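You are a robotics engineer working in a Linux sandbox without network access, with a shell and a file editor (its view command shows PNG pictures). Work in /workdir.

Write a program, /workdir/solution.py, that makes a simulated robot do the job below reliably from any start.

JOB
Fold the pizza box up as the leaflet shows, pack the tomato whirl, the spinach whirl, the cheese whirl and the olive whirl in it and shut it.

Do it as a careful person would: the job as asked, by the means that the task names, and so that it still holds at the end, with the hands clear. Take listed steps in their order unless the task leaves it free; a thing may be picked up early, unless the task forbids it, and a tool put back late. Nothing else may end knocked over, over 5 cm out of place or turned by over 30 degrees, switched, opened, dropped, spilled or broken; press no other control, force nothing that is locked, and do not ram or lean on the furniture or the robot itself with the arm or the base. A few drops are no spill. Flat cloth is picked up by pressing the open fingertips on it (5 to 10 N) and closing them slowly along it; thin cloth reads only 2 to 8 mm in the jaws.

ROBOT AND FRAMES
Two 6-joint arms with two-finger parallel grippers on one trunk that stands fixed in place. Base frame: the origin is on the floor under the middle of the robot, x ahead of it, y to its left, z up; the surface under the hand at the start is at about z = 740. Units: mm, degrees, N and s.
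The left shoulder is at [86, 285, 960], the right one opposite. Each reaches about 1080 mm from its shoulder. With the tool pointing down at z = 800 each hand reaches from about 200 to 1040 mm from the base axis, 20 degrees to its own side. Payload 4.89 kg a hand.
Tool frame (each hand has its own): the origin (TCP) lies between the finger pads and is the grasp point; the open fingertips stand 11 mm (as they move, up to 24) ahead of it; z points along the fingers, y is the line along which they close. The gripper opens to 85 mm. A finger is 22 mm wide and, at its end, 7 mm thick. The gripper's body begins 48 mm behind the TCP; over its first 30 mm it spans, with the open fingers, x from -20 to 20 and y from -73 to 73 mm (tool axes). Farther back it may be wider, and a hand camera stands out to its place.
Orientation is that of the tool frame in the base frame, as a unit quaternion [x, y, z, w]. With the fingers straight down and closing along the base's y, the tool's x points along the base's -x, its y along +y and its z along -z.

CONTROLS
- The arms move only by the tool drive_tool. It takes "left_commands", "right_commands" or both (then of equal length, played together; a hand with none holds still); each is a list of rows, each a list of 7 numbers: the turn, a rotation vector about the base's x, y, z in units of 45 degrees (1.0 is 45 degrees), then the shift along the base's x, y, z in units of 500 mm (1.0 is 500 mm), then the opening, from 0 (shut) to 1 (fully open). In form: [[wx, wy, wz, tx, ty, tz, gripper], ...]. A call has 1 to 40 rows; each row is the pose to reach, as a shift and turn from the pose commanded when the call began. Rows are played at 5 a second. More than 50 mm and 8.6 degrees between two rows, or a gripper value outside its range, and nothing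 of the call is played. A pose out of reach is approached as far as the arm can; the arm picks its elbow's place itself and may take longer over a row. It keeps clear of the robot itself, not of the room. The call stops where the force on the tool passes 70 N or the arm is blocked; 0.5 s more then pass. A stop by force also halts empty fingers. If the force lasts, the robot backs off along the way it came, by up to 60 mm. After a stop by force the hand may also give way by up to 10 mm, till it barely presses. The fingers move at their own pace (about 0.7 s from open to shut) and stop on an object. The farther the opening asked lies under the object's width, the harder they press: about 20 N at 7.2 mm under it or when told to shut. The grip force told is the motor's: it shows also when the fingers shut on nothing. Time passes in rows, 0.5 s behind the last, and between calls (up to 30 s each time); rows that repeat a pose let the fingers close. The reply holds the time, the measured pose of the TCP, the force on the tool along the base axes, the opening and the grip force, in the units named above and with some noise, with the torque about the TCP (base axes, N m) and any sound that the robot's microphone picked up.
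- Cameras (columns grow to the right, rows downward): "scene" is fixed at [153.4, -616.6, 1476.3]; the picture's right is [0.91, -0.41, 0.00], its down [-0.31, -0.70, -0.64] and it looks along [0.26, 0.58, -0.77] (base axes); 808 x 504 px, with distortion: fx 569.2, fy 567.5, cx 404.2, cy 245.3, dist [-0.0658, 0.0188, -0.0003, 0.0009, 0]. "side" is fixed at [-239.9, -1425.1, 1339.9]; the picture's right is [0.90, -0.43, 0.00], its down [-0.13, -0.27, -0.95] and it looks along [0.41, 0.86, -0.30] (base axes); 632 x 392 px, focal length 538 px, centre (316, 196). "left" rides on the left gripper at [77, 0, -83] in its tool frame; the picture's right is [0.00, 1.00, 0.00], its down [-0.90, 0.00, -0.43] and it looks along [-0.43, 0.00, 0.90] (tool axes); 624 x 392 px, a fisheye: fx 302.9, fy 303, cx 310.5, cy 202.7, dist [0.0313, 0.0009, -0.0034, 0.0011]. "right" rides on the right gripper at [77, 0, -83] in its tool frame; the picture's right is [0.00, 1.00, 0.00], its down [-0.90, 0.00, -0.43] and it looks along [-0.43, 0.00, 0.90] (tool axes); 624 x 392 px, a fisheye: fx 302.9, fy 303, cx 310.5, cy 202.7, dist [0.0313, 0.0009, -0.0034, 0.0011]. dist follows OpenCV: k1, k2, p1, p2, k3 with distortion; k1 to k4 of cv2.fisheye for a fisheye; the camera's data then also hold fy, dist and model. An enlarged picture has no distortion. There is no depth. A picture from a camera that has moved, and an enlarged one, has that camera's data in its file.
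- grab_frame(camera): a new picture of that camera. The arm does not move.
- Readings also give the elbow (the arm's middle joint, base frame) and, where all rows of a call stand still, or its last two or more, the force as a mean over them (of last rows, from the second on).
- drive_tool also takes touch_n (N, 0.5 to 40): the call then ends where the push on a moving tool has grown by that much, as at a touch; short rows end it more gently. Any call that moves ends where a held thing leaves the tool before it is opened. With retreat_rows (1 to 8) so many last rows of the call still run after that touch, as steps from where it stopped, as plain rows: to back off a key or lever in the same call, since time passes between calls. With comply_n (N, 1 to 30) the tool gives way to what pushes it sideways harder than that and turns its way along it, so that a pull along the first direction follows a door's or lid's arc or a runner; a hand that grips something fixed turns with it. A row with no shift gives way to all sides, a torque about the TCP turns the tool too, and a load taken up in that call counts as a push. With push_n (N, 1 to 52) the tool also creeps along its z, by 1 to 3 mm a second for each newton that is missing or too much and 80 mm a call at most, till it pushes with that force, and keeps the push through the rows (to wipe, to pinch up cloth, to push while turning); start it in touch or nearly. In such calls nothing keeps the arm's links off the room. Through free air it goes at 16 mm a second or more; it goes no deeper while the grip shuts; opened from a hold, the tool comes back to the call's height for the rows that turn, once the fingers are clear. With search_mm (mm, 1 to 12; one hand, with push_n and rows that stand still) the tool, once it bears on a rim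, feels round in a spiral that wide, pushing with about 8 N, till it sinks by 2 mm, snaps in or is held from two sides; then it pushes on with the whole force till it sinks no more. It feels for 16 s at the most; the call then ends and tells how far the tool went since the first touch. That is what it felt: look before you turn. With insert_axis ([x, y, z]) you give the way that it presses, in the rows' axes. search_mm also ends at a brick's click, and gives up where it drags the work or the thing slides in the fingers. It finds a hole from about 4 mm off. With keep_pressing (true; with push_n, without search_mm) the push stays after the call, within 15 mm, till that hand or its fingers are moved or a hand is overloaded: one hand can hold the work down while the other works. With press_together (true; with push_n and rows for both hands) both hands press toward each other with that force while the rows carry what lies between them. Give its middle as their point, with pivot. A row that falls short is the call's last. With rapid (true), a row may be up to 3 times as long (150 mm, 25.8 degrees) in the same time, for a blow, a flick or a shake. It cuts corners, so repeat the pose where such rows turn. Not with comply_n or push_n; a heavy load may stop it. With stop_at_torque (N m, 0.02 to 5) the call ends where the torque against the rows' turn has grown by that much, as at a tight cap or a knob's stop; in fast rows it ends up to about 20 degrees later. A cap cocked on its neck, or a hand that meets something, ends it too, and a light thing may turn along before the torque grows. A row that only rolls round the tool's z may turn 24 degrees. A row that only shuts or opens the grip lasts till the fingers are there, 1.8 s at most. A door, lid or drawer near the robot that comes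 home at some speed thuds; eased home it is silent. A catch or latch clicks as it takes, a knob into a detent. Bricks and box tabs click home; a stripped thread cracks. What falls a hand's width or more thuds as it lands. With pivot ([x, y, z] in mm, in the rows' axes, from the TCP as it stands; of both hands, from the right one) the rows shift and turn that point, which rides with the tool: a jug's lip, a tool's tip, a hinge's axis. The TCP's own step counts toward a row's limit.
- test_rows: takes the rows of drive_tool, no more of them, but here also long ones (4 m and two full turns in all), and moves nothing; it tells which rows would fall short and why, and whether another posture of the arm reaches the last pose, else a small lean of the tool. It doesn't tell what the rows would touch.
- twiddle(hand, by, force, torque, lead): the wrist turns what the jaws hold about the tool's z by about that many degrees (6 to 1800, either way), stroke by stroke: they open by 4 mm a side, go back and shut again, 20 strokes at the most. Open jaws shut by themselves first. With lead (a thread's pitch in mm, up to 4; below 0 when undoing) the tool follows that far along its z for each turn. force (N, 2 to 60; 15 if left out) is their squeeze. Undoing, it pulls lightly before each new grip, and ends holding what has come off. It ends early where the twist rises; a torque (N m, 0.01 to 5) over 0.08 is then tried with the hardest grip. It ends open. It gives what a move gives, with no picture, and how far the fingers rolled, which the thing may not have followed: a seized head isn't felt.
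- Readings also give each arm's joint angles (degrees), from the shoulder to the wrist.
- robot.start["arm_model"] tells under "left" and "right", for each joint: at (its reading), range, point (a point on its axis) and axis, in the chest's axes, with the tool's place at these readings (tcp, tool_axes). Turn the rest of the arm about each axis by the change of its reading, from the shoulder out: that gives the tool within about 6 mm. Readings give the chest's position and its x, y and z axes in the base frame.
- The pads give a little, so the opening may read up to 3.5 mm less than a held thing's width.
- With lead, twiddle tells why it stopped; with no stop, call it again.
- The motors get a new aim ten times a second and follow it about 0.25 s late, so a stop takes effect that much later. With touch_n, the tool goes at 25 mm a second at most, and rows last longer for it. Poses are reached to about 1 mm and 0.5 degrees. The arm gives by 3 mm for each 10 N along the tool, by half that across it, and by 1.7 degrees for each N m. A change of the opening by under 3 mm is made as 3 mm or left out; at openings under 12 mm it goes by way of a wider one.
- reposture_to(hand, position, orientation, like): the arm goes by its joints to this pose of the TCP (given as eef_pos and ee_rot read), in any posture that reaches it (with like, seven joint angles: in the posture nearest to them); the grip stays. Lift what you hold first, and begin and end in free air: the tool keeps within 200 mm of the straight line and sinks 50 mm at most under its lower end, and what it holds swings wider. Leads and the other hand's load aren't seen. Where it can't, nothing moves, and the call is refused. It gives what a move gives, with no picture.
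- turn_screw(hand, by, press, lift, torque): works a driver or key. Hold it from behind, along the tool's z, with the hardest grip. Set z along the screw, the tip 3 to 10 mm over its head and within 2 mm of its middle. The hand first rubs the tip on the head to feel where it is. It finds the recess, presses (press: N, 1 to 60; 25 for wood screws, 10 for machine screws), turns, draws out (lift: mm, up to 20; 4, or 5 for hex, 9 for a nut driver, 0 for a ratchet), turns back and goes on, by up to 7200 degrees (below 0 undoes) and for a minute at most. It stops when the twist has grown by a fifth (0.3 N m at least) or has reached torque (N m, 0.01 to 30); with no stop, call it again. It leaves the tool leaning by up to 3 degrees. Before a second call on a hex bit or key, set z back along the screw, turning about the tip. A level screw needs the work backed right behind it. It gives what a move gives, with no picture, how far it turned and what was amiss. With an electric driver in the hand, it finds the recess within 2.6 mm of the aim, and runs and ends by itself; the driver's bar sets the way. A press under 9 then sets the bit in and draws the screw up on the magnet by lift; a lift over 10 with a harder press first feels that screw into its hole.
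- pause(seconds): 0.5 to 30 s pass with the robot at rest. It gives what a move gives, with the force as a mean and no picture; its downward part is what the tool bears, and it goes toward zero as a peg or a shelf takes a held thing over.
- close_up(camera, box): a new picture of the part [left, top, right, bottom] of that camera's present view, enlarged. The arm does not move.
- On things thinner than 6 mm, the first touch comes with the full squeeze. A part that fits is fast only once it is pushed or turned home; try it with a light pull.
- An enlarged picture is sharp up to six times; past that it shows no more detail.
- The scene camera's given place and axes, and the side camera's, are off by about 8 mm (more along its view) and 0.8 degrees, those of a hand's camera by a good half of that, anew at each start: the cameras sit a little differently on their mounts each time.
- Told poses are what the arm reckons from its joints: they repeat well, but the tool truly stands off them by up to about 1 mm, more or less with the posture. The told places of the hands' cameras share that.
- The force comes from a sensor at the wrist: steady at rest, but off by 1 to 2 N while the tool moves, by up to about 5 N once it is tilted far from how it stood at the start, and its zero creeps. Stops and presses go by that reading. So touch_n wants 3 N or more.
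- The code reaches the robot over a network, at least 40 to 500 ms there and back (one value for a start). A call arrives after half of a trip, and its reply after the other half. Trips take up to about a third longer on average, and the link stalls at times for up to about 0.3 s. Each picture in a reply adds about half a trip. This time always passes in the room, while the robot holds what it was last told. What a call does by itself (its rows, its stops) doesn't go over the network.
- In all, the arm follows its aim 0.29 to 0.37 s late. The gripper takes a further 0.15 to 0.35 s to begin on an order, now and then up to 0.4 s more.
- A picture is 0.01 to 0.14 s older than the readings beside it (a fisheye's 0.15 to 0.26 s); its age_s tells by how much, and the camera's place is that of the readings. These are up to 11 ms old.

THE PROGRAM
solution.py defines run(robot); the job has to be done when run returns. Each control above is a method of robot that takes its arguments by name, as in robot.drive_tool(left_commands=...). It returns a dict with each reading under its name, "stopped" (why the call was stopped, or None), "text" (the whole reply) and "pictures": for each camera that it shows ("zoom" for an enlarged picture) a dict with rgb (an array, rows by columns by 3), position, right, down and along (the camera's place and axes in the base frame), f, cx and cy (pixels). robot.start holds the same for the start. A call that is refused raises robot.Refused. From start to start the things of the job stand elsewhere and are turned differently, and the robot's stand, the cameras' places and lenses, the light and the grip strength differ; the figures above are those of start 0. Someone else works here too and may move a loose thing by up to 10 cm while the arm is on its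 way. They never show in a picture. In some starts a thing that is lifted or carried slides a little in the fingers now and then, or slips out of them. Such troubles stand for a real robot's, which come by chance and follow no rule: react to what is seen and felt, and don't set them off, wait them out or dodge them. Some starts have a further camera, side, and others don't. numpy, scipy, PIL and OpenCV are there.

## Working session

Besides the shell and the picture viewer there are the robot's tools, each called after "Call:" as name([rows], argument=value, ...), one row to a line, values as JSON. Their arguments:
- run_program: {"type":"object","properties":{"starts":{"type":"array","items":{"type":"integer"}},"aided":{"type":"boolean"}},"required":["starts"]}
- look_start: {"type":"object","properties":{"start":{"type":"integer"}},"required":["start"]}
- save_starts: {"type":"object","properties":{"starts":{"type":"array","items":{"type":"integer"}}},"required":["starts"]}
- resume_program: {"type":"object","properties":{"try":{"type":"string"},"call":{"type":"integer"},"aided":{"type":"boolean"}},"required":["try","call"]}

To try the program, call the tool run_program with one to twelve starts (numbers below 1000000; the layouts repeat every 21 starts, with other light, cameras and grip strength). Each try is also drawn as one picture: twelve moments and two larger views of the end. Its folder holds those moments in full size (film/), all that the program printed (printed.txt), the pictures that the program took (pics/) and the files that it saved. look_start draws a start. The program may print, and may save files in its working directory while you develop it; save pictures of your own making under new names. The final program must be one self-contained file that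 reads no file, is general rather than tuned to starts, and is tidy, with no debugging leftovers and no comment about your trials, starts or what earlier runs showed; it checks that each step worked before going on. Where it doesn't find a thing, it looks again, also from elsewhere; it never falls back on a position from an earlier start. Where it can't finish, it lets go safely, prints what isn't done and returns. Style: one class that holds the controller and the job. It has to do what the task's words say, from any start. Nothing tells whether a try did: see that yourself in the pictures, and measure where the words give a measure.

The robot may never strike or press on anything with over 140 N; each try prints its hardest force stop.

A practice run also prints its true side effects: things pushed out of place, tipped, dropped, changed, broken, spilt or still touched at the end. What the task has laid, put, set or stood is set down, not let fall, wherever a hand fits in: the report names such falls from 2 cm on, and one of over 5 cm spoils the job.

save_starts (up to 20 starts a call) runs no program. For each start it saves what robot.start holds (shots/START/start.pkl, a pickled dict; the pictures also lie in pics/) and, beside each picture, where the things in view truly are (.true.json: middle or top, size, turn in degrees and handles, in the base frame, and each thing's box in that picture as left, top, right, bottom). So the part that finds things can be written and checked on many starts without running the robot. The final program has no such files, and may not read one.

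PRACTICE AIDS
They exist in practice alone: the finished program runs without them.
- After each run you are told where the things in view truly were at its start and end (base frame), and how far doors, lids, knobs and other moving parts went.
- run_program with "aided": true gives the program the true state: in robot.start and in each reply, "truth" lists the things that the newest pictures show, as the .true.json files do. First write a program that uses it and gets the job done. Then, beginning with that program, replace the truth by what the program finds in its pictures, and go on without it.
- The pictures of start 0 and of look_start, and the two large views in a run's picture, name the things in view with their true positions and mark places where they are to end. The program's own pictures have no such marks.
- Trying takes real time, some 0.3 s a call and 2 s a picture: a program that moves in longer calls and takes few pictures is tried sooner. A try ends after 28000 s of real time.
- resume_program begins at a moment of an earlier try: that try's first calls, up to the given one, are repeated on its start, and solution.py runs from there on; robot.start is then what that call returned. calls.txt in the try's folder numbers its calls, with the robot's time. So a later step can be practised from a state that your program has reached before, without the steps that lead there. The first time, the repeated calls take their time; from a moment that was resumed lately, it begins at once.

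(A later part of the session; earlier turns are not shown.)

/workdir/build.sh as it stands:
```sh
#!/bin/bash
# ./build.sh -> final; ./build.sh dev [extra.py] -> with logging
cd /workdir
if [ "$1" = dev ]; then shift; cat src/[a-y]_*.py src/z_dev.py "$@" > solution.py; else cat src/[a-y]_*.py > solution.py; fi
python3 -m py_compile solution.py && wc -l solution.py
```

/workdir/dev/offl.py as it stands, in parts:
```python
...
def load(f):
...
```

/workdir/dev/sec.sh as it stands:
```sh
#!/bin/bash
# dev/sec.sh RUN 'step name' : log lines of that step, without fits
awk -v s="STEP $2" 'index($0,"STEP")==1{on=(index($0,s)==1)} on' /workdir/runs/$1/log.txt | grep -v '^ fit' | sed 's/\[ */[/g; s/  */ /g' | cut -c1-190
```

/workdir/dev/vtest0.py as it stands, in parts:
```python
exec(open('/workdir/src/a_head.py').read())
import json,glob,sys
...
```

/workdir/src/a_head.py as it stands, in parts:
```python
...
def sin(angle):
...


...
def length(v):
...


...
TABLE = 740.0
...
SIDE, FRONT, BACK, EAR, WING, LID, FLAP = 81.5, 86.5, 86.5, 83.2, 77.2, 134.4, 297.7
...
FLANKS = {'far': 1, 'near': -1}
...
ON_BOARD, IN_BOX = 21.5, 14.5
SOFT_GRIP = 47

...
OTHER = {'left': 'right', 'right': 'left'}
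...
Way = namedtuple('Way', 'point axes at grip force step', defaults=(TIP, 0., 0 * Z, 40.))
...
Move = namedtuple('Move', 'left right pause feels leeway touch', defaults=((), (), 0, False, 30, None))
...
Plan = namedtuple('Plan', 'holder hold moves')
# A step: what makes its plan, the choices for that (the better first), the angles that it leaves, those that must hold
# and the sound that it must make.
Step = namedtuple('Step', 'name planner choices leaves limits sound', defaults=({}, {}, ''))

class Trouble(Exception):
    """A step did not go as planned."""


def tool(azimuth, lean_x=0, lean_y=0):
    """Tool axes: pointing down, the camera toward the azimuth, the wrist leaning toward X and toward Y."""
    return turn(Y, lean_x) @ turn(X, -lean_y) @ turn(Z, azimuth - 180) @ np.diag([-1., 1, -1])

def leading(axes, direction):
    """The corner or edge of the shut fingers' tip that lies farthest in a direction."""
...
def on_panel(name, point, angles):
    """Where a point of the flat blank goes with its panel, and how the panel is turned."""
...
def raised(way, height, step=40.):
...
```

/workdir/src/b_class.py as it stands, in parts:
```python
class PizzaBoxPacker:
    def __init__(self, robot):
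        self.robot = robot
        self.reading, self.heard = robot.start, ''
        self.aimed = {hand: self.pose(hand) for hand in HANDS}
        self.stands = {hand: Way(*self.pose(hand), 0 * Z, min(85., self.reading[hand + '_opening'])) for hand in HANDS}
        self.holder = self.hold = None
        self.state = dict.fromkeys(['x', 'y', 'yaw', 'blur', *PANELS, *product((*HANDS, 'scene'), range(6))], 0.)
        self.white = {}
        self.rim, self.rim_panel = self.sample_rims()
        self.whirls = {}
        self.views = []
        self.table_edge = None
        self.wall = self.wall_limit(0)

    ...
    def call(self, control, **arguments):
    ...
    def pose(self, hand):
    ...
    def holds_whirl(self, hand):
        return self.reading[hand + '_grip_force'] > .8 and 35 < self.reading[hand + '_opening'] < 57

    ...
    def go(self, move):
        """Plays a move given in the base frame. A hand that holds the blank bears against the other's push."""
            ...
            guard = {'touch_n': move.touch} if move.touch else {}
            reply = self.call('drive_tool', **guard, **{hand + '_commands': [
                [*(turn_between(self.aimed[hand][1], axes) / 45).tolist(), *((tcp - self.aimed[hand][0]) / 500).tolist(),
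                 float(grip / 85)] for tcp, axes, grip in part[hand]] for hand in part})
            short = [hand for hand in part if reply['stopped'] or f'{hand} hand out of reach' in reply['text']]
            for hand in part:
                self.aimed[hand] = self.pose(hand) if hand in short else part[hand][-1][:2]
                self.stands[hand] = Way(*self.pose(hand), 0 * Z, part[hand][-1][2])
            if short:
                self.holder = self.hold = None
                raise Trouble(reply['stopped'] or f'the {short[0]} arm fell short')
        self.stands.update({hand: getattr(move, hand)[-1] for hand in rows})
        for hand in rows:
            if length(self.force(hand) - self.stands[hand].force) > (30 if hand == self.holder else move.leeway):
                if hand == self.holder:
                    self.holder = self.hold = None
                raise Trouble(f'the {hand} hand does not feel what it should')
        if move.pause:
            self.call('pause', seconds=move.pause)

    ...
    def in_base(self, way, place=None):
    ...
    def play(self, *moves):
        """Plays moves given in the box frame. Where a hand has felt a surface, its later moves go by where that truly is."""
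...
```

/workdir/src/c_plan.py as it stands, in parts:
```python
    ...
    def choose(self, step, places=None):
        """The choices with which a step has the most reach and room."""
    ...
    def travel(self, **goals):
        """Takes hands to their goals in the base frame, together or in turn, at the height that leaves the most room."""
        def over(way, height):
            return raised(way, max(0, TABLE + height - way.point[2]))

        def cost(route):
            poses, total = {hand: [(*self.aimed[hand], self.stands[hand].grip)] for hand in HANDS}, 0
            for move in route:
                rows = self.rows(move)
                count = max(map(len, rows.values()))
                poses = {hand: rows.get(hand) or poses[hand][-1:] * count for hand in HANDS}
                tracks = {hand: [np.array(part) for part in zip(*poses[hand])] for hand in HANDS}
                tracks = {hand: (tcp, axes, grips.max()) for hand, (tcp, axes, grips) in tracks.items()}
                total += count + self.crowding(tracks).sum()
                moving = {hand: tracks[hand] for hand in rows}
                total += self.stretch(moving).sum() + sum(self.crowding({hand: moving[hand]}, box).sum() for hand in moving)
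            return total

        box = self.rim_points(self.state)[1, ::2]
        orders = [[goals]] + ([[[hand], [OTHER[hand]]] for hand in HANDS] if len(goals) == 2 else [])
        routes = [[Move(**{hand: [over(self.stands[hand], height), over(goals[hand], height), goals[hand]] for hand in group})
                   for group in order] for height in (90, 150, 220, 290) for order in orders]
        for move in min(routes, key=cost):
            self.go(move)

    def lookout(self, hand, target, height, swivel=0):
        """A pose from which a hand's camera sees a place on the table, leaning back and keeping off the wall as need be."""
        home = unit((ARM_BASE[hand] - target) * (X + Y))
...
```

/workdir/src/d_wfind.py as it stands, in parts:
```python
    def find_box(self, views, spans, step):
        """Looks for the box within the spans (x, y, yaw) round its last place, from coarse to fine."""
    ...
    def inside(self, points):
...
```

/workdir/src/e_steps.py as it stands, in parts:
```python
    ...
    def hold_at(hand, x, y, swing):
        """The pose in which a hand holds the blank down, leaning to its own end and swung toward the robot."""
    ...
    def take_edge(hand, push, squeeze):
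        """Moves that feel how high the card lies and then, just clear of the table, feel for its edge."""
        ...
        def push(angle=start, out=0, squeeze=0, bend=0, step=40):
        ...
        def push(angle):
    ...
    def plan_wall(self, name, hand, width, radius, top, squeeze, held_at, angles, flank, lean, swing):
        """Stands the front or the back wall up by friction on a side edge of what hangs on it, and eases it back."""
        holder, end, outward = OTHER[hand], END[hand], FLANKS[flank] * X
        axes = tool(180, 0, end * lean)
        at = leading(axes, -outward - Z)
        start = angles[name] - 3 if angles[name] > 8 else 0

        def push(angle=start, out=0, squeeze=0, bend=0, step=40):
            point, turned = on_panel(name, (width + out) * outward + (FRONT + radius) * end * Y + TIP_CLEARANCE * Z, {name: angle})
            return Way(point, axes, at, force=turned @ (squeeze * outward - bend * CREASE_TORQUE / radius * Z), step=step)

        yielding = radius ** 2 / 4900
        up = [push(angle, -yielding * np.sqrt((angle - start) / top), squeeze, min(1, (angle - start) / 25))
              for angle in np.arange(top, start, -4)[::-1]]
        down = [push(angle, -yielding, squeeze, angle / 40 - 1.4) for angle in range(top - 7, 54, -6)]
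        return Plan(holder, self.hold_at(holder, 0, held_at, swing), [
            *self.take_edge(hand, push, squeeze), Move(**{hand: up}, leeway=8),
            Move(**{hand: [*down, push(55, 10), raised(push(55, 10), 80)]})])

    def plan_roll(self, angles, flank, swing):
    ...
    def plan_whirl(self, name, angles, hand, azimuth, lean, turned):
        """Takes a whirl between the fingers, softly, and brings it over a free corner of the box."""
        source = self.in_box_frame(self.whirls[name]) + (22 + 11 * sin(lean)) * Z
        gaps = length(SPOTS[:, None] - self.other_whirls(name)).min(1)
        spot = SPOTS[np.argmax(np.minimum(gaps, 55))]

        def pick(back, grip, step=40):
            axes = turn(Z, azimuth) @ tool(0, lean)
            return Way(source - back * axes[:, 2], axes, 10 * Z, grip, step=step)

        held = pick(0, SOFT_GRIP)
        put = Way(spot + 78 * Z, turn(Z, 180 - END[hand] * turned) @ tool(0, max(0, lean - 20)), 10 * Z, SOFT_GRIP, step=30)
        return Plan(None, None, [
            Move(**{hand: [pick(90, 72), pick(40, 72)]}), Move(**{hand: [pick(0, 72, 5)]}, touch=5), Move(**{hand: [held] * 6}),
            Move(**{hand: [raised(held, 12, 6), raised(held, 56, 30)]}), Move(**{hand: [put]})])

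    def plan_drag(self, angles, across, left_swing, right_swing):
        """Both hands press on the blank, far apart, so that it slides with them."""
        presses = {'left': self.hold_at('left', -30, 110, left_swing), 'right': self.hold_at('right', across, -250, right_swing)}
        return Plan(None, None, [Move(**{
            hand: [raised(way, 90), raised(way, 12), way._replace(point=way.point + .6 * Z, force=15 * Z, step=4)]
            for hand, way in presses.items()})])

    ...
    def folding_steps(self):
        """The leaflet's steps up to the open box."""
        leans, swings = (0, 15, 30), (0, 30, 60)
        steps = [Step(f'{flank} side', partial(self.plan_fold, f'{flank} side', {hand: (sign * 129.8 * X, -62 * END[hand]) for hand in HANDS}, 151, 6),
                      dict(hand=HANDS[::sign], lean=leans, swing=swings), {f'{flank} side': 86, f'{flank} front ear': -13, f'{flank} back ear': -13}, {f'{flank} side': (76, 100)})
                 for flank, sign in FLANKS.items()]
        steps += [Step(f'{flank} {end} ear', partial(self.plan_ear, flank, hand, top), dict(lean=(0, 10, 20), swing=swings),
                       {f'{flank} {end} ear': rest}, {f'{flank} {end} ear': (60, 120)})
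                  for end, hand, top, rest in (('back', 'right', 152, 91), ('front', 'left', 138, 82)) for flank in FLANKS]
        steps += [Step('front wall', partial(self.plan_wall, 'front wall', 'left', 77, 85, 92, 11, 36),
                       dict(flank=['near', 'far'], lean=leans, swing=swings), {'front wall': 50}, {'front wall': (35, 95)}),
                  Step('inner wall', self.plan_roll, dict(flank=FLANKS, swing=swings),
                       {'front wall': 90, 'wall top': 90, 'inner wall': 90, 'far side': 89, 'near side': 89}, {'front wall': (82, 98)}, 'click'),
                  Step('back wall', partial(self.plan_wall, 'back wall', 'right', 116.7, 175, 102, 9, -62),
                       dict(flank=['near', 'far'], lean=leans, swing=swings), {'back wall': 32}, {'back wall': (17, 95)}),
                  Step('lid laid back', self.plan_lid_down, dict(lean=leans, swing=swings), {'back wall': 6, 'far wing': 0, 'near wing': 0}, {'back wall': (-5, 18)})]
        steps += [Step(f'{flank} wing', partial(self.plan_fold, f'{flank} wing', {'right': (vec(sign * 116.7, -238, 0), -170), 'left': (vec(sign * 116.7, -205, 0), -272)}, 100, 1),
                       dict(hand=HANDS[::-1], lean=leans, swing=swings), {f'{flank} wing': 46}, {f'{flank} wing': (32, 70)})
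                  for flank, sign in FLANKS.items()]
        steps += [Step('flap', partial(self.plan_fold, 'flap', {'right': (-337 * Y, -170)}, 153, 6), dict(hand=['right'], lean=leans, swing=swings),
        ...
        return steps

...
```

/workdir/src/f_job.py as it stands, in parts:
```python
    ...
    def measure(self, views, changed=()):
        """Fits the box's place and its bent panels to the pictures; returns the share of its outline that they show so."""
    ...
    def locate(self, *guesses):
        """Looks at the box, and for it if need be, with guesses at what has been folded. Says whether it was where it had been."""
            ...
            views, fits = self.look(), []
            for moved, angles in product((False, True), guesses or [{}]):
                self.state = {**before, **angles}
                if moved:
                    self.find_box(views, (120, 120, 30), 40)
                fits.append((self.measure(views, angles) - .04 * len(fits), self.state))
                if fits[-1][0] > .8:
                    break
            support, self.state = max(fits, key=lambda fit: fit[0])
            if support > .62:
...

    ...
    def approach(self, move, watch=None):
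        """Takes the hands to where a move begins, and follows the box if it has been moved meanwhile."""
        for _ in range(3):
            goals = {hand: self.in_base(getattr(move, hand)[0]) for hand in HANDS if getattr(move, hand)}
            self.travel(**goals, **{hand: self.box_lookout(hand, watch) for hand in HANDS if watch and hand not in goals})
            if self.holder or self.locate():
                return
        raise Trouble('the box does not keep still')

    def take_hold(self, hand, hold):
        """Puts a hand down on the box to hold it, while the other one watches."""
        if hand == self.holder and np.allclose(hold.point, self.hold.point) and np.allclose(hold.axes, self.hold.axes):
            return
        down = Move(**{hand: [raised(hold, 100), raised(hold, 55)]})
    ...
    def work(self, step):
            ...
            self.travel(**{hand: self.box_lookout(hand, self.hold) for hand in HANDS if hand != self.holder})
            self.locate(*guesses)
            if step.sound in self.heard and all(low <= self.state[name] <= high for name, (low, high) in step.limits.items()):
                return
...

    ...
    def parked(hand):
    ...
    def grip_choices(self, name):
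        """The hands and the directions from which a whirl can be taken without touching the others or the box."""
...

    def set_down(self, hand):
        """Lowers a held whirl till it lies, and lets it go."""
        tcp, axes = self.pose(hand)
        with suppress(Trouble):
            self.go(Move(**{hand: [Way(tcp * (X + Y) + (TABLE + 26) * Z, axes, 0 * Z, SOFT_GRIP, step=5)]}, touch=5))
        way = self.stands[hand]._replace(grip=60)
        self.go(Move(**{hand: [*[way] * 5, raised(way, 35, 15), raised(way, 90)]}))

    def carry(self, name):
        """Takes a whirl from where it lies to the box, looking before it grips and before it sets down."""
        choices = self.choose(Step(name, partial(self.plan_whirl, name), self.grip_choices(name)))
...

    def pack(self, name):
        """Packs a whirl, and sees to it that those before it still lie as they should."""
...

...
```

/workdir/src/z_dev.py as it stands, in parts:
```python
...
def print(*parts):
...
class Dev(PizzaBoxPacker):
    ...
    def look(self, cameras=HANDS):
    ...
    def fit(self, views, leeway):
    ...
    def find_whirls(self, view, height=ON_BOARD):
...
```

```bash
cd /workdir; for s in 19 3; do echo == $s; grep '^  *X\|STEP\|whirls\|reach' runs/056_start$s/log.txt | sed 's/\[ */[/g; s/  */ /g' | cut -c1-230; done
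```

```text
== 19
 whirls#11 cheese [776.9 364.4] tomato [830.9 293.9] olive [845.9 416.9] spinach [899.9 343.4]
STEP tomato #11 hand=left azimuth=180 lean=0 turned=45 t29
 whirls#13 cheese [778.3 364.3] tomato [830.8 293.8] olive [847.3 416.8]
 X tomato 50 30 STOP6 51.3/1.2 51.3/1.1 51.3/0.6 51.3/1.2 fz -0.5
 X tomato 50 30 50.1/1.5 50.1/1.4 50.1/1.6 50.1/1.6 fz 0.5
 X tomato 50 26 50.4/1.2 50.4/1.2 50.4/1.3 50.4/1.2 fz 1.0
 X tomato 50 26 50.1/1.3 50.1/1.1 50.1/1.2 50.1/1.5 fz 0.6
 X tomato 50 22 50.4/1.5 50.4/1.5 50.4/1.4 50.4/1.5 fz 1.9
 X tomato 50 22 STOP6 60.0/0.1 45.3/9.5 50.7/1.3 50.7/0.5 fz 0.4
 X tomato 47 30 47.7/2.7 47.7/2.6 47.7/2.4 47.7/2.8 fz -0.2
 X tomato 47 30 STOP6 50.1/5.2 56.4/0.2 48.0/2.4 48.0/1.9 fz 1.6
 X tomato 47 26 47.7/2.8 47.7/2.8 47.7/2.2 47.7/2.0 fz 1.4
 X tomato 47 26 STOP6 48.9/6.1 47.7/2.0 47.7/2.3 47.7/2.9 fz 1.5
 X tomato 47 22 45.9/4.0 45.9/4.0 45.9/3.0 45.9/3.6 fz 3.4
 X tomato 47 22 STOP6 48.3/1.1 45.3/16.0 48.9/4.7 47.7/2.7 fz 1.6
STEP spinach #75 hand=left azimuth=180 lean=0 turned=45 t124
 whirls#77 tomato [831.6 293.2] spinach [899.1 345.7] olive [846.6 417.7]
 X spinach 50 22 50.1/1.8 50.1/1.9 50.1/1.7 50.1/1.5 fz 1.2
 X spinach 50 22 STOP6 50.7/0.9 51.3/0.8 51.3/1.2 51.3/0.8 fz -0.4
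 X spinach 50 26 50.4/1.0 50.4/0.7 50.4/1.4 50.4/0.8 fz 0.8
 X spinach 50 26 STOP6 51.3/1.3 51.3/0.5 51.3/0.5 51.3/1.0 fz 0.0
 X spinach 50 30 50.7/0.9 50.7/1.0 50.7/1.2 50.7/0.6 fz 0.9
 X spinach 50 30 STOP6 51.3/0.5 50.7/0.8 50.7/0.5 50.7/0.8 fz -0.1
 X spinach 47 22 48.0/2.7 48.0/2.7 48.0/3.1 48.0/2.8 fz 2.6
 X spinach 47 22 STOP6 48.0/1.2 48.0/1.6 48.0/1.4 48.0/1.5 fz 0.2
 X spinach 47 26 47.1/2.0 47.1/1.3 47.7/2.3 47.7/1.7 fz 1.9
 X spinach 47 26 STOP6 48.3/2.4 47.7/1.5 47.7/1.1 47.7/1.1 fz 0.1
 X spinach 47 30 STOP6 49.2/5.2 47.7/1.5 47.7/1.6 47.7/1.4 fz 1.2
 X spinach 47 30 STOP6 48.0/1.0 47.7/1.3 47.7/0.4 47.7/1.1 fz 0.4
STEP cheese #139 hand=left azimuth=180 lean=0 turned=45 t217
 whirls#141 cheese [777.4 364.6] spinach [900.4 343.6] tomato [831.4 294.1] olive [841.9 417.1]
 X cheese 50 30 49.5/1.0 49.5/0.9 49.5/1.7 49.5/0.8 fz 0.5
 X cheese 50 30 49.5/0.8 49.5/0.9 49.5/1.0 49.5/0.6 fz 1.1
 X cheese 50 22 49.5/1.5 49.5/1.2 49.5/1.1 49.5/2.1 fz 0.9
 X cheese 50 22 49.5/1.2 49.5/1.6 49.5/0.6 49.5/1.5 fz 0.6
 X cheese 50 26 50.4/1.0 50.4/1.1 50.4/0.6 50.4/1.0 fz 0.9
 X cheese 50 26 49.5/1.1 49.5/1.2 49.5/0.9 49.5/1.8 fz 1.5
 X cheese 47 30 STOP6 48.0/1.2 47.7/1.0 47.7/1.2 47.7/1.2 fz 0.2
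 X cheese 47 30 46.8/1.9 46.8/1.7 46.8/1.6 46.8/1.6 fz 1.8
 X cheese 47 22 STOP6 48.3/0.9 48.0/0.7 48.0/1.1 48.0/1.1 fz -0.4
 X cheese 47 22 47.7/1.2 47.7/1.7 47.7/0.7 47.7/0.9 fz 0.9
 X cheese 47 26 46.8/2.3 46.8/1.7 46.8/1.3 46.8/1.3 fz 1.0
 X cheese 47 26 46.8/2.4 46.8/2.3 46.8/1.5 46.8/2.1 fz 1.8
STEP olive #203 hand=left azimuth=240 lean=15 turned=45 t312
 whirls#205 cheese [774.7 360.8] tomato [824.2 288.8] olive [846.7 416.3] spinach [900.7 344.3]
 X olive 50 26 50.1/0.8 50.1/1.3 50.1/1.4 50.1/1.0 fz 2.2
 X olive 50 26 50.4/1.3 50.4/1.7 50.4/1.3 50.4/1.8 fz 2.3
 X olive 50 30 STOP6 51.3/2.3 50.4/0.8 50.4/1.4 50.4/1.5 fz 0.3
 X olive 50 30 STOP6 51.3/1.8 50.7/0.9 50.7/0.6 50.7/0.8 fz 0.8
 X olive 50 22 STOP5 51.3/2.0 51.3/1.1 51.3/1.7 51.3/0.8 fz -0.2
 X olive 50 22 50.1/1.8 50.1/1.4 50.1/1.7 50.1/1.1 fz 0.7
 X olive 47 26 48.0/2.7 48.3/2.6 48.0/2.1 48.0/2.6 fz 2.2
 X olive 47 26 48.3/2.6 48.3/2.6 48.3/2.6 48.3/2.5 fz 1.8
 X olive 47 30 47.7/2.8 47.7/2.8 47.7/3.1 47.7/2.7 fz 0.8
 X olive 47 30 STOP6 48.3/6.3 50.1/4.2 52.8/0.1 43.2/12.9 fz 2.1
 X olive 47 22 48.0/2.4 48.0/2.1 48.0/2.5 48.0/2.6 fz 1.3
 X olive 47 22 48.0/2.7 48.0/2.4 48.0/2.3 48.0/2.4 fz 2.0
== 3
 whirls#11 tomato [718.7 376.4] cheese [804.2 401.9] spinach [741.2 293.9] olive [828.2 317.9]
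STEP tomato #11 hand=left azimuth=220 lean=30 turned=45 t33
 whirls#13 spinach [743.6 295. ] tomato [719.6 376. ] cheese [803.6 401.5] olive [829.1 319. ]
 X tomato 50 30 STOP6 52.0/4.0 56.8/1.6 50.4/1.1 50.4/0.2 fz -1.1
 X tomato 50 30 STOP6 50.4/1.4 50.0/0.9 50.0/0.9 50.0/0.8 fz -1.6
 X tomato 50 26 50.4/1.4 50.4/1.2 50.4/1.2 50.4/0.9 fz 0.5
 X tomato 50 26 STOP6 51.6/0.0 46.8/19.6 50.4/0.6 50.4/1.0 fz -1.7
 X tomato 50 22 STOP6 50.0/1.5 50.0/0.6 50.0/0.9 50.0/1.0 fz -1.3
 X tomato 50 22 50.4/1.1 50.4/0.8 50.4/1.1 50.4/1.1 fz 0.2
 X tomato 47 30 48.0/1.5 48.0/2.0 48.0/1.6 48.0/1.6 fz -1.1
 X tomato 47 30 47.6/1.7 47.6/1.8 47.6/1.9 47.6/2.4 fz -0.4
 X tomato 47 26 STOP6 44.8/22.5 47.2/1.4 47.2/1.2 47.2/1.1 fz -1.7
 X tomato 47 26 47.6/1.1 47.6/1.5 47.6/1.2 47.6/0.6 fz -1.1
 X tomato 47 22 STOP6 48.0/0.5 48.0/1.4 47.6/1.5 48.0/0.8 fz -1.1
 X tomato 47 22 47.2/1.2 47.2/1.1 47.2/1.5 47.2/1.0 fz 0.3
STEP spinach #75 hand=left azimuth=180 lean=25 turned=45 t144
 whirls#77 tomato [725.1 378. ] cheese [785.1 369. ] spinach [743.1 294. ] olive [830.1 318. ]
 X spinach 50 22 50.8/1.4 50.8/1.6 50.8/1.5 50.8/2.4 fz 1.1
 X spinach 50 22 STOP6 53.2/3.3 49.2/1.7 49.2/2.0 49.2/1.9 fz -0.3
 X spinach 50 26 50.4/1.4 50.4/1.1 50.4/0.6 50.8/1.1 fz 0.5
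 X spinach 50 26 STOP6 50.4/1.3 50.4/1.0 50.4/1.0 50.4/1.5 fz -1.1
 X spinach 50 30 50.8/0.8 50.8/1.5 50.8/1.5 50.8/1.5 fz -0.1
 X spinach 50 30 STOP6 50.4/1.1 50.4/1.5 50.4/1.3 50.4/1.4 fz -0.2
 X spinach 47 22 48.4/2.7 48.4/2.4 48.4/2.6 48.4/3.1 fz 0.4
 X spinach 47 22 48.0/2.9 48.0/2.9 48.0/2.0 48.0/2.5 fz 1.4
 X spinach 47 26 48.0/2.7 48.0/2.3 48.0/2.4 48.0/2.7 fz 1.9
 X spinach 47 26 STOP6 50.4/1.4 48.0/2.4 48.0/1.6 48.0/2.3 fz -0.5
 X spinach 47 30 STOP6 52.0/12.4 48.0/2.5 48.0/2.8 48.0/2.6 fz 0.2
 X spinach 47 30 48.0/2.7 48.0/2.6 48.0/2.3 48.0/2.3 fz 0.2
STEP cheese #139 hand=right azimuth=180 lean=30 turned=45 t254
 >> right hand out of reach, approached as far as the arm can: row 20 (row 20: joint 3 at its end (1 is at the shoulder); short by 19.0 mm and 1.0 degrees)
```

```bash
cd /workdir
python3 - <<'E'
import pickle, numpy as np
for s in (1,3,7,8,15,19):
    n=pickle.load(open(f'runs/054_start{s}/notes.pkl','rb'))
    last={}
    for k in sorted(n):
        for a,t in n[k]['truth'].items():
            if 'whirl' in a or 'board' in a or 'leaflet' in a:
                c=np.array(t['centre'])
                if a in last and np.linalg.norm(c-last[a])>6 and c[2]<765 and abs(c[2]-754)>1 and s!=19: print(s,k,a,last[a],c)
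                last[a]=c
E
dev/sec.sh 054_start15 tomato | head -8; grep -n 'whirls#2[12]' runs/054_start15/log.txt
```

```text
3 226 tomato whirl [718. 378. 761.] [717. 370. 761.]
15 226 tomato whirl [840. 342. 761.] [829. 314. 761.]
STEP tomato #217 hand=left azimuth=180 lean=0 turned=45 t605
 whirls#220 tomato [0.1 -0.7] spinach [-0.4 0.3] olive [-0.4 -0.2]
 #221 l [0.4 0.1 0.3] [0.6 0.4 0.4] o72.8 g0.1 [2.5 -0.1 -0.1]
 >> stopped in row 8 (left hand): the force on the tool changed by as much as was asked; the commanded pose now lies on the row's line, as far along as the tool got
 #222 l [0.6 -0.2 14.8] [0.8 0.3 1. ] o72.8 g0.5 [2.5 -0.1 -0.1]
tomato whirl: stopped in row 8 (left hand): the force on the tool changed by as much as was asked; the commanded pose now lies on the row's line, as far along as the tool got
 whirls#226 cheese [3.5 -11.1] spinach [4.5 0.9] olive [3. 6.4]
 whirls#228 tomato [-0.3 -1.9] spinach [0.2 -0.4] cheese [0.7 -0.4] olive [-1.3 -0.9]
139: whirls#220 tomato [ 0.1 -0.7] spinach [-0.4  0.3] olive [-0.4 -0.2]
145: whirls#226 cheese [  3.5 -11.1] spinach [4.5 0.9] olive [3.  6.4]
146: whirls#228 tomato [-0.3 -1.9] spinach [ 0.2 -0.4] cheese [ 0.7 -0.4] olive [-1.3 -0.9]
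```

```bash
cd /workdir && python3 - <<'E'
import re
def sub(path, old, new, count=1):
    s = open(path).read()
    assert old in s, (path, old)
    open(path, 'w').write(s.replace(old, new, count))

sub('src/a_head.py', 'SOFT_GRIP = 47', 'SOFT_GRIP = 48')
sub('src/a_head.py', '''    """A step did not go as planned."""
''', '''    """A step did not go as planned."""


class Slip(Trouble):
    """The fingers have lost touch with what they held."""
''')
sub('src/a_head.py', '''# A step: what makes its plan, the choices for that (the better first), the angles that it leaves, those that must hold
# and the sound that it must make.
Step = namedtuple('Step', 'name planner choices leaves limits sound', defaults=({}, {}, ''))''',
'''# A step: what makes its plan, the choices for that (the better first), the angles that it leaves, those that must hold,
# the sound that it must make, and the angles that it leaves if it is broken off.
Step = namedtuple('Step', 'name planner choices leaves limits sound halfway', defaults=({}, {}, '', None))''')

sub('src/b_class.py', '''        self.holder = self.hold = None
        self.state =''', '''        self.adrift = set()
        self.holder = self.hold = None
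        self.state =''')
sub('src/b_class.py', "'_grip_force'] > .8 and", "'_grip_force'] > .4 and")
sub('src/b_class.py', '''            if short:
                self.holder = self.hold = None
                raise Trouble(reply['stopped'] or f'the {short[0]} arm fell short')''', '''            if short:
                self.holder = self.hold = None
                self.adrift.update(short)
                why = reply['stopped'] or f'the {short[0]} arm fell short'
                raise Slip(why) if 'left the tool' in why else Trouble(why)''')
sub('src/c_plan.py', '''        for move in min(routes, key=cost):
            self.go(move)
''', '''        for move in min(routes, key=cost):
            self.go(move)
        self.aimed.update({hand: self.pose(hand) for hand in goals if hand in self.adrift})
        self.adrift -= set(goals)
''')

sub('src/e_steps.py', '''        """Stands the front or the back wall up by friction''', '''        """Raises the front or the back wall by friction''')
sub('src/e_steps.py', '''        up = [push(angle, -yielding * np.sqrt((angle - start) / top), squeeze, min(1, (angle - start) / 25))
              for angle in np.arange(top, start, -4)[::-1]]
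        down = [push(angle, -yielding, squeeze, angle / 40 - 1.4) for angle in range(top - 7, 54, -6)]
        return Plan(holder, self.hold_at(holder, 0, held_at, swing), [
            *self.take_edge(hand, push, squeeze), Move(**{hand: up}, leeway=8),
            Move(**{hand: [*down, push(55, 10), raised(push(55, 10), 80)]})])
''', '''        up = [push(angle, -yielding * np.sqrt((angle - start) / 96), squeeze, min(1, (angle - start) / 25))
              for angle in np.arange(top, start, -4)[::-1]]
        down = [push(top * (1 - .4 * t), -yielding * np.sqrt(top / 96), squeeze, .87 * (1 - t)) for t in np.arange(1, 7) / 6]
        away = push(.6 * top, 10)
        return Plan(holder, self.hold_at(holder, 0, held_at, swing), [
            *self.take_edge(hand, push, squeeze), Move(**{hand: up}, leeway=12),
            Move(**{hand: [*down, away, raised(away, 80)]})])

    def plan_lid_back(self, angles, flank, lean, swing):
        """Stands the back wall and the lid up with a finger that slants in under a wing."""
        outward = FLANKS[flank] * X
        axes = tool(180, 30 * FLANKS[flank], -lean)

        def lift(angle, out=0, step=40):
            point, _ = on_panel('back wall', (116.7 + out) * outward - (BACK + 172) * Y, {'back wall': angle})
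            return Way(point, axes, leading(axes, Y - outward) - 20 * Z, step=step)

        start = max(10.5, angles['back wall'] - 12)
        return Plan('left', self.hold_at('left', 0, -62, swing), [
            Move(right=[raised(lift(start, 22), 80), raised(lift(start, 22), 10), lift(start, 22, 8), lift(start, 0, 6),
                        *map(lift, np.linspace(start, 97, 20))], pause=1.5, leeway=12),
            Move(right=[*map(lift, np.linspace(97, 36, 12)), lift(36, 22), raised(lift(36, 22), 80)])])
''')
sub('src/e_steps.py', '''            Move(**{hand: [pick(90, 72), pick(40, 72)]}), Move(**{hand: [pick(0, 72, 5)]}, touch=5), Move(**{hand: [held] * 6}),
            Move(**{hand: [raised(held, 12, 6), raised(held, 56, 30)]}), Move(**{hand: [put]})])''',
'''            Move(**{hand: [pick(90, 72)]}), Move(**{hand: [pick(45, 72)]}), Move(**{hand: [pick(0, 72, 5)]}, touch=5),
            Move(**{hand: [held] * 6}), Move(**{hand: [raised(held, 12, 6), raised(held, 56, 30)]}), Move(**{hand: [put]})])''')
sub('src/e_steps.py', "(22 + 11 * sin(lean)) * Z", "(23 + 11 * sin(lean)) * Z")
sub('src/e_steps.py', "hand: [raised(way, 90), raised(way, 12), way._replace", "hand: [raised(way, 45), raised(way, 12), way._replace")
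sub('src/e_steps.py', '''{'front wall': (82, 98)}, 'click'),
                  Step('back wall', partial(self.plan_wall, 'back wall', 'right', 116.7, 175, 102, 9, -62),
                       dict(flank=['near', 'far'], lean=leans, swing=swings), {'back wall': 32}, {'back wall': (17, 95)}),
''', '''{'front wall': (82, 98)}, 'click',
                       {'front wall': 45, 'wall top': 55, 'inner wall': 30}),
                  Step('back wall raised', partial(self.plan_wall, 'back wall', 'right', 116.7, 175, 44, 9, -62),
                       dict(flank=['near', 'far'], lean=leans, swing=swings), {'back wall': 14}, {'back wall': (8.5, 95)}),
                  Step('back wall up', self.plan_lid_back, dict(flank=['near', 'far'], lean=(0, 15), swing=swings),
                       {'back wall': 32}, {'back wall': (22, 95)}),
''')

sub('src/f_job.py', '''            for moved, angles in product((False, True), guesses or [{}]):
                self.state = {**before, **angles}
                if moved:
                    self.find_box(views, (120, 120, 30), 40)
                fits.append((self.measure(views, angles) - .04 * len(fits), self.state))
                if fits[-1][0] > .8:
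                    break
''', '''            for moved, angles in product((False, True), guesses or [{}]):
                if fits and max(fit[0] for fit in fits) > (.78 if moved else .9):
                    break
                self.state = {**before, **angles}
                if moved:
                    self.find_box(views, (120, 120, 30), 40)
                fits.append((self.measure(views, angles) - .025 * len(fits), self.state))
''')
sub('src/f_job.py', '''            self.locate(*guesses)
''', '''            self.locate(*guesses, *filter(None, [step.halfway]))
''')
s = open('src/f_job.py').read()
a, b = s.index('    def set_down'), s.index('    def pack(')
s = s[:a] + '''    def firmly_held(self, hand):
        """Whether the fingers hold a whirl, by readings that have come to rest."""
        for _ in range(6):
            opening = self.reading[hand + '_opening']
            self.call('pause', seconds=.5)
            if self.holds_whirl(hand) and abs(self.reading[hand + '_opening'] - opening) < .7:
                return True
        return False

    def convey(self, hand, move):
        """Plays a move with a whirl in the fingers, and goes on after a slip if the whirl is still in them."""
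        for _ in range(3):
            done = False
            with suppress(Slip):
                self.play(move)
                done = True
            if not self.firmly_held(hand):
                break
            if done:
                return
        raise Trouble('it does not stay in the fingers')

    def set_down(self, hand):
        """Lowers a held whirl till it lies, and lets it go."""
        for _ in range(3):
            tcp, axes = self.pose(hand)
            with suppress(Slip):
                try:
                    self.go(Move(**{hand: [Way(tcp * (X + Y) + (TABLE + 26.5) * Z, axes, 0 * Z, SOFT_GRIP, step=5)]}, touch=5))
                except Slip:
                    continue
                except Trouble:
                    pass
            break
        way = self.stands[hand]._replace(grip=60)
        with suppress(Slip):
            self.go(Move(**{hand: [way] * 5}))
        self.go(Move(**{hand: [raised(way, 35, 15), raised(way, 90)]}))

    def carry(self, name):
        """Takes a whirl from where it lies to the box, looking before it grips and before it sets down."""
        choices = self.choose(Step(name, partial(self.plan_whirl, name), self.grip_choices(name)))
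        hand, plan = choices['hand'], partial(self.plan_whirl, name, self.state, **choices)
        source, (over, near, *_) = self.whirls[name], plan().moves
        hover = self.in_base(getattr(over, hand)[0])
        self.travel(**{hand: hover, OTHER[hand]: self.parked(OTHER[hand])})
        self.play(near)
        found = self.find_whirls(*self.look([hand]), IN_BOX if self.inside(source) else ON_BOARD)
        self.whirls.update(found)
        if name not in found or length(found[name] - source) > 15:
            raise Trouble('it is not where it was')
        _, near, down, grip, lift, bring = plan().moves
        self.play(near, down)
        try:
            for move in (grip, lift, bring):
                self.convey(hand, move)
            if not self.locate():
                self.approach(bring)
            self.convey(hand, bring)
        except Trouble:
            self.whirls[name] = self.pose(hand)[0] * (X + Y) + TABLE * Z
            if self.firmly_held(hand):
                self.travel(**{hand: hover._replace(point=source + 80 * Z, grip=SOFT_GRIP)})
                self.set_down(hand)
                self.whirls[name] = source
            raise
        self.set_down(hand)

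''' + s[b:]
s = s.replace('''        for _ in range(3):
            tcp, axes = self.pose(hand)
            with suppress(Slip):
                try:
                    self.go(Move(**{hand: [Way(tcp * (X + Y) + (TABLE + 26.5) * Z, axes, 0 * Z, SOFT_GRIP, step=5)]}, touch=5))
                except Slip:
                    continue
                except Trouble:
                    pass
            break
''', '''        tcp, axes = self.pose(hand)
        down = Move(**{hand: [Way(tcp * (X + Y) + (TABLE + 26.5) * Z, axes, 0 * Z, SOFT_GRIP, step=5)]}, touch=5)
        with suppress(Trouble):
            for _ in range(3):
                with suppress(Slip):
                    self.go(down)
                    break
''')
open('src/f_job.py', 'w').write(s)
E
./build.sh dev && cat dev/t12.py | head -40
```

```text
1340 solution.py
exec(open('/workdir/dev/offl.py').read())
EDGES=[280,280,580,530,380,380,480,530,580,480,480,530,580,580,480,680,580,530,630,580,530]
ENDS=[570,545,675,545,555,555,580,705,640,570,500,705,590,675,590,570,550,540,575,540,580]
def setup(s):
    j,st=shot(s); T=truth(s); b=T['pizza box']
    j.state.update(x=b['centre'][0],y=b['centre'][1],yaw=b['yaw']%360-180); j.table_edge=(-45 if s in (7,11) else 0,EDGES[s])
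    j.whirls={n:vec(*T[n+' whirl']['centre'][:2],TABLE) for n in HUES}; j.wall=j.wall_limit(j.table_edge[0],ENDS[s])
    return j
def report(j,step,places):
    c=j.choose(step,places); tr=j.placed(j.tracks(step.planner(j.state,**c)),places)
    P={h:j.posture(h,*tr[h][:2]) for h in tr}
    r=min(p.slack.min() for p in P.values()); w=min((j.wall[1]-42-p.housing@j.wall[0]).min() for p in P.values())
    g=j.gap(*j.balls('left',*tr['left']),*j.balls('right',*tr['right'])).min() if len(tr)==2 else 99
    bad=r<20 or (g<15 and step.name!='inner wall') or g<0 or w<12
    return bad,c,'%s(%s)r%.0f/g%.0f/w%.0f'%(step.name,','.join(str(v)[:3] for v in c.values()),r,g,w)
def one(s):
    j=setup(s); t=time.time(); steps=j.folding_steps()+j.closing_steps(); p0=j.place(); p=j.best_place(steps); t=time.time()-t; o=[]
    bad,c,txt=report(j,Step('drag', j.plan_drag, dict(across=(-30, 10, 50), left_swing=(0, 30, 60), right_swing=(0, 30))),np.linspace(p0,p,7))
    if bad: o.append(txt)
    j.state.update(zip(PLACE,p))
    gapw=j.gap(j.rim_points(j.state)[0],np.zeros(1),np.array(list(j.whirls.values())),0)
    for step in steps:
        if step.name=='wings in':
            for n,spot in zip(HUES,SPOTS):
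                bad,c,txt=report(j,Step(n,partial(j.plan_whirl,n),j.grip_choices(n)),p[None])
                if bad or c['lean']>10 or c['hand']=='right': o.append(txt)
                axes,origin=j.box_frame(); j.whirls[n]=origin+axes@spot
        bad,c,txt=report(j,step,p[None])
        if bad: o.append(txt)
        j.state.update(step.leaves)
    return ' '.join(map(str,(s,p0,p,'w%.0f %.1fs'%(gapw,t),*o)))
if __name__=='__main__':
    from multiprocessing import Pool
    for l in Pool(4).map(one,list(map(int,sys.argv[1:])) or range(21)): print(l)
```

```bash
cd /workdir && python3 - <<'E'
s = open('src/f_job.py').read()
old='''        with suppress(Slip):
            self.go(Move(**{hand: [way] * 5}))
        self.go(Move(**{hand: [raised(way, 35, 15), raised(way, 90)]}))
'''
assert old in s
s=s.replace(old,'''        self.go(Move(**{hand: [*[way] * 5, raised(way, 35, 15), raised(way, 90)]}))
''')
open('src/f_job.py','w').write(s)
E
./build.sh dev && nproc && time python3 dev/t12.py | sed 's/\[ */[/g; s/  */ /g' | cut -c1-330
```

```text
1338 solution.py
2
0 [422. -52. -10.] [405. -82. 0.] w102 12.1s
1 [536. -57. 6.] [405. -57. 0.] w127 8.7s
2 [733. 12. 12.] [705. 12. 0.] w114 12.5s
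3 [777. -61. -2.] [655. -61. 0.] w169 9.0s cheese(lef,220,15,45)r137/g99/w16
4 [592. -2. 16.] [505. 88. 0.] w115 11.3s tomato(lef,220,25,45)r263/g99/w21 cheese(lef,220,15,45)r248/g99/w23
5 [621. -59. -4.] [505. -59. 0.] w159 9.3s cheese(lef,200,15,45)r248/g99/w17
6 [736. -52. 10.] [605. -67. 0.] w103 12.1s
7 [703. -394. -25.] [575.2 -287.4 -33. ] w107 8.5s inner wall(nea,0)r11/g1/w97 tomato(rig,180,10,45)r25/g99/w299 spinach(rig,180,15,45)r25/g99/w249 cheese(rig,180,0,45)r81/g99/w370 olive(rig,180,0,45)r71/g99/w318
8 [749. 106. -4.] [705. 76. 0.] w195 8.4s tomato(lef,240,25,45)r155/g99/w19 spinach(lef,220,25,45)r213/g99/w18
9 [653. -74. 33.] [605. -44. 0.] w135 9.4s
10 [784. -76. -2.] [605. -91. 0.] w101 10.1s
11 [622. -404. -49.] [561.5 -301.1 -33. ] w100 9.2s inner wall(nea,0)r11/g1/w113 tomato(rig,180,0,45)r97/g99/w371 spinach(rig,180,0,45)r29/g99/w338 cheese(rig,180,0,45)r38/g99/w284 olive(rig,180,20,45)r30/g99/w261
12 [721. -32. 25.] [675. -32. 0.] w119 8.4s
13 [784. 66. 2.] [705. 66. 0.] w101 10.0s
14 [681. -12. -29.] [605. -27. 0.] w97 10.1s
15 [842. -36. -2.] [760. -51. -8.] w88 10.4s
16 [759. 5. 5.] [705. 5. 0.] w125 7.4s
17 [837. -73. -42.] [655. -133. 0.] w102 4.7s
18 [809. 62. -14.] [725. 62. -4.] w99 6.4s
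19 [761. 21. -19.] [705. 6. 0.] w114 4.4s olive(lef,220,15,45)r174/g99/w18
20 [801. 52. -13.] [655. -38. 0.] w130 6.4s
real	1m15.376s
user	2m25.914s
sys	0m1.481s
```

```bash
cd /workdir && cp -r src snap/src_057
```

```text
(no output)
```

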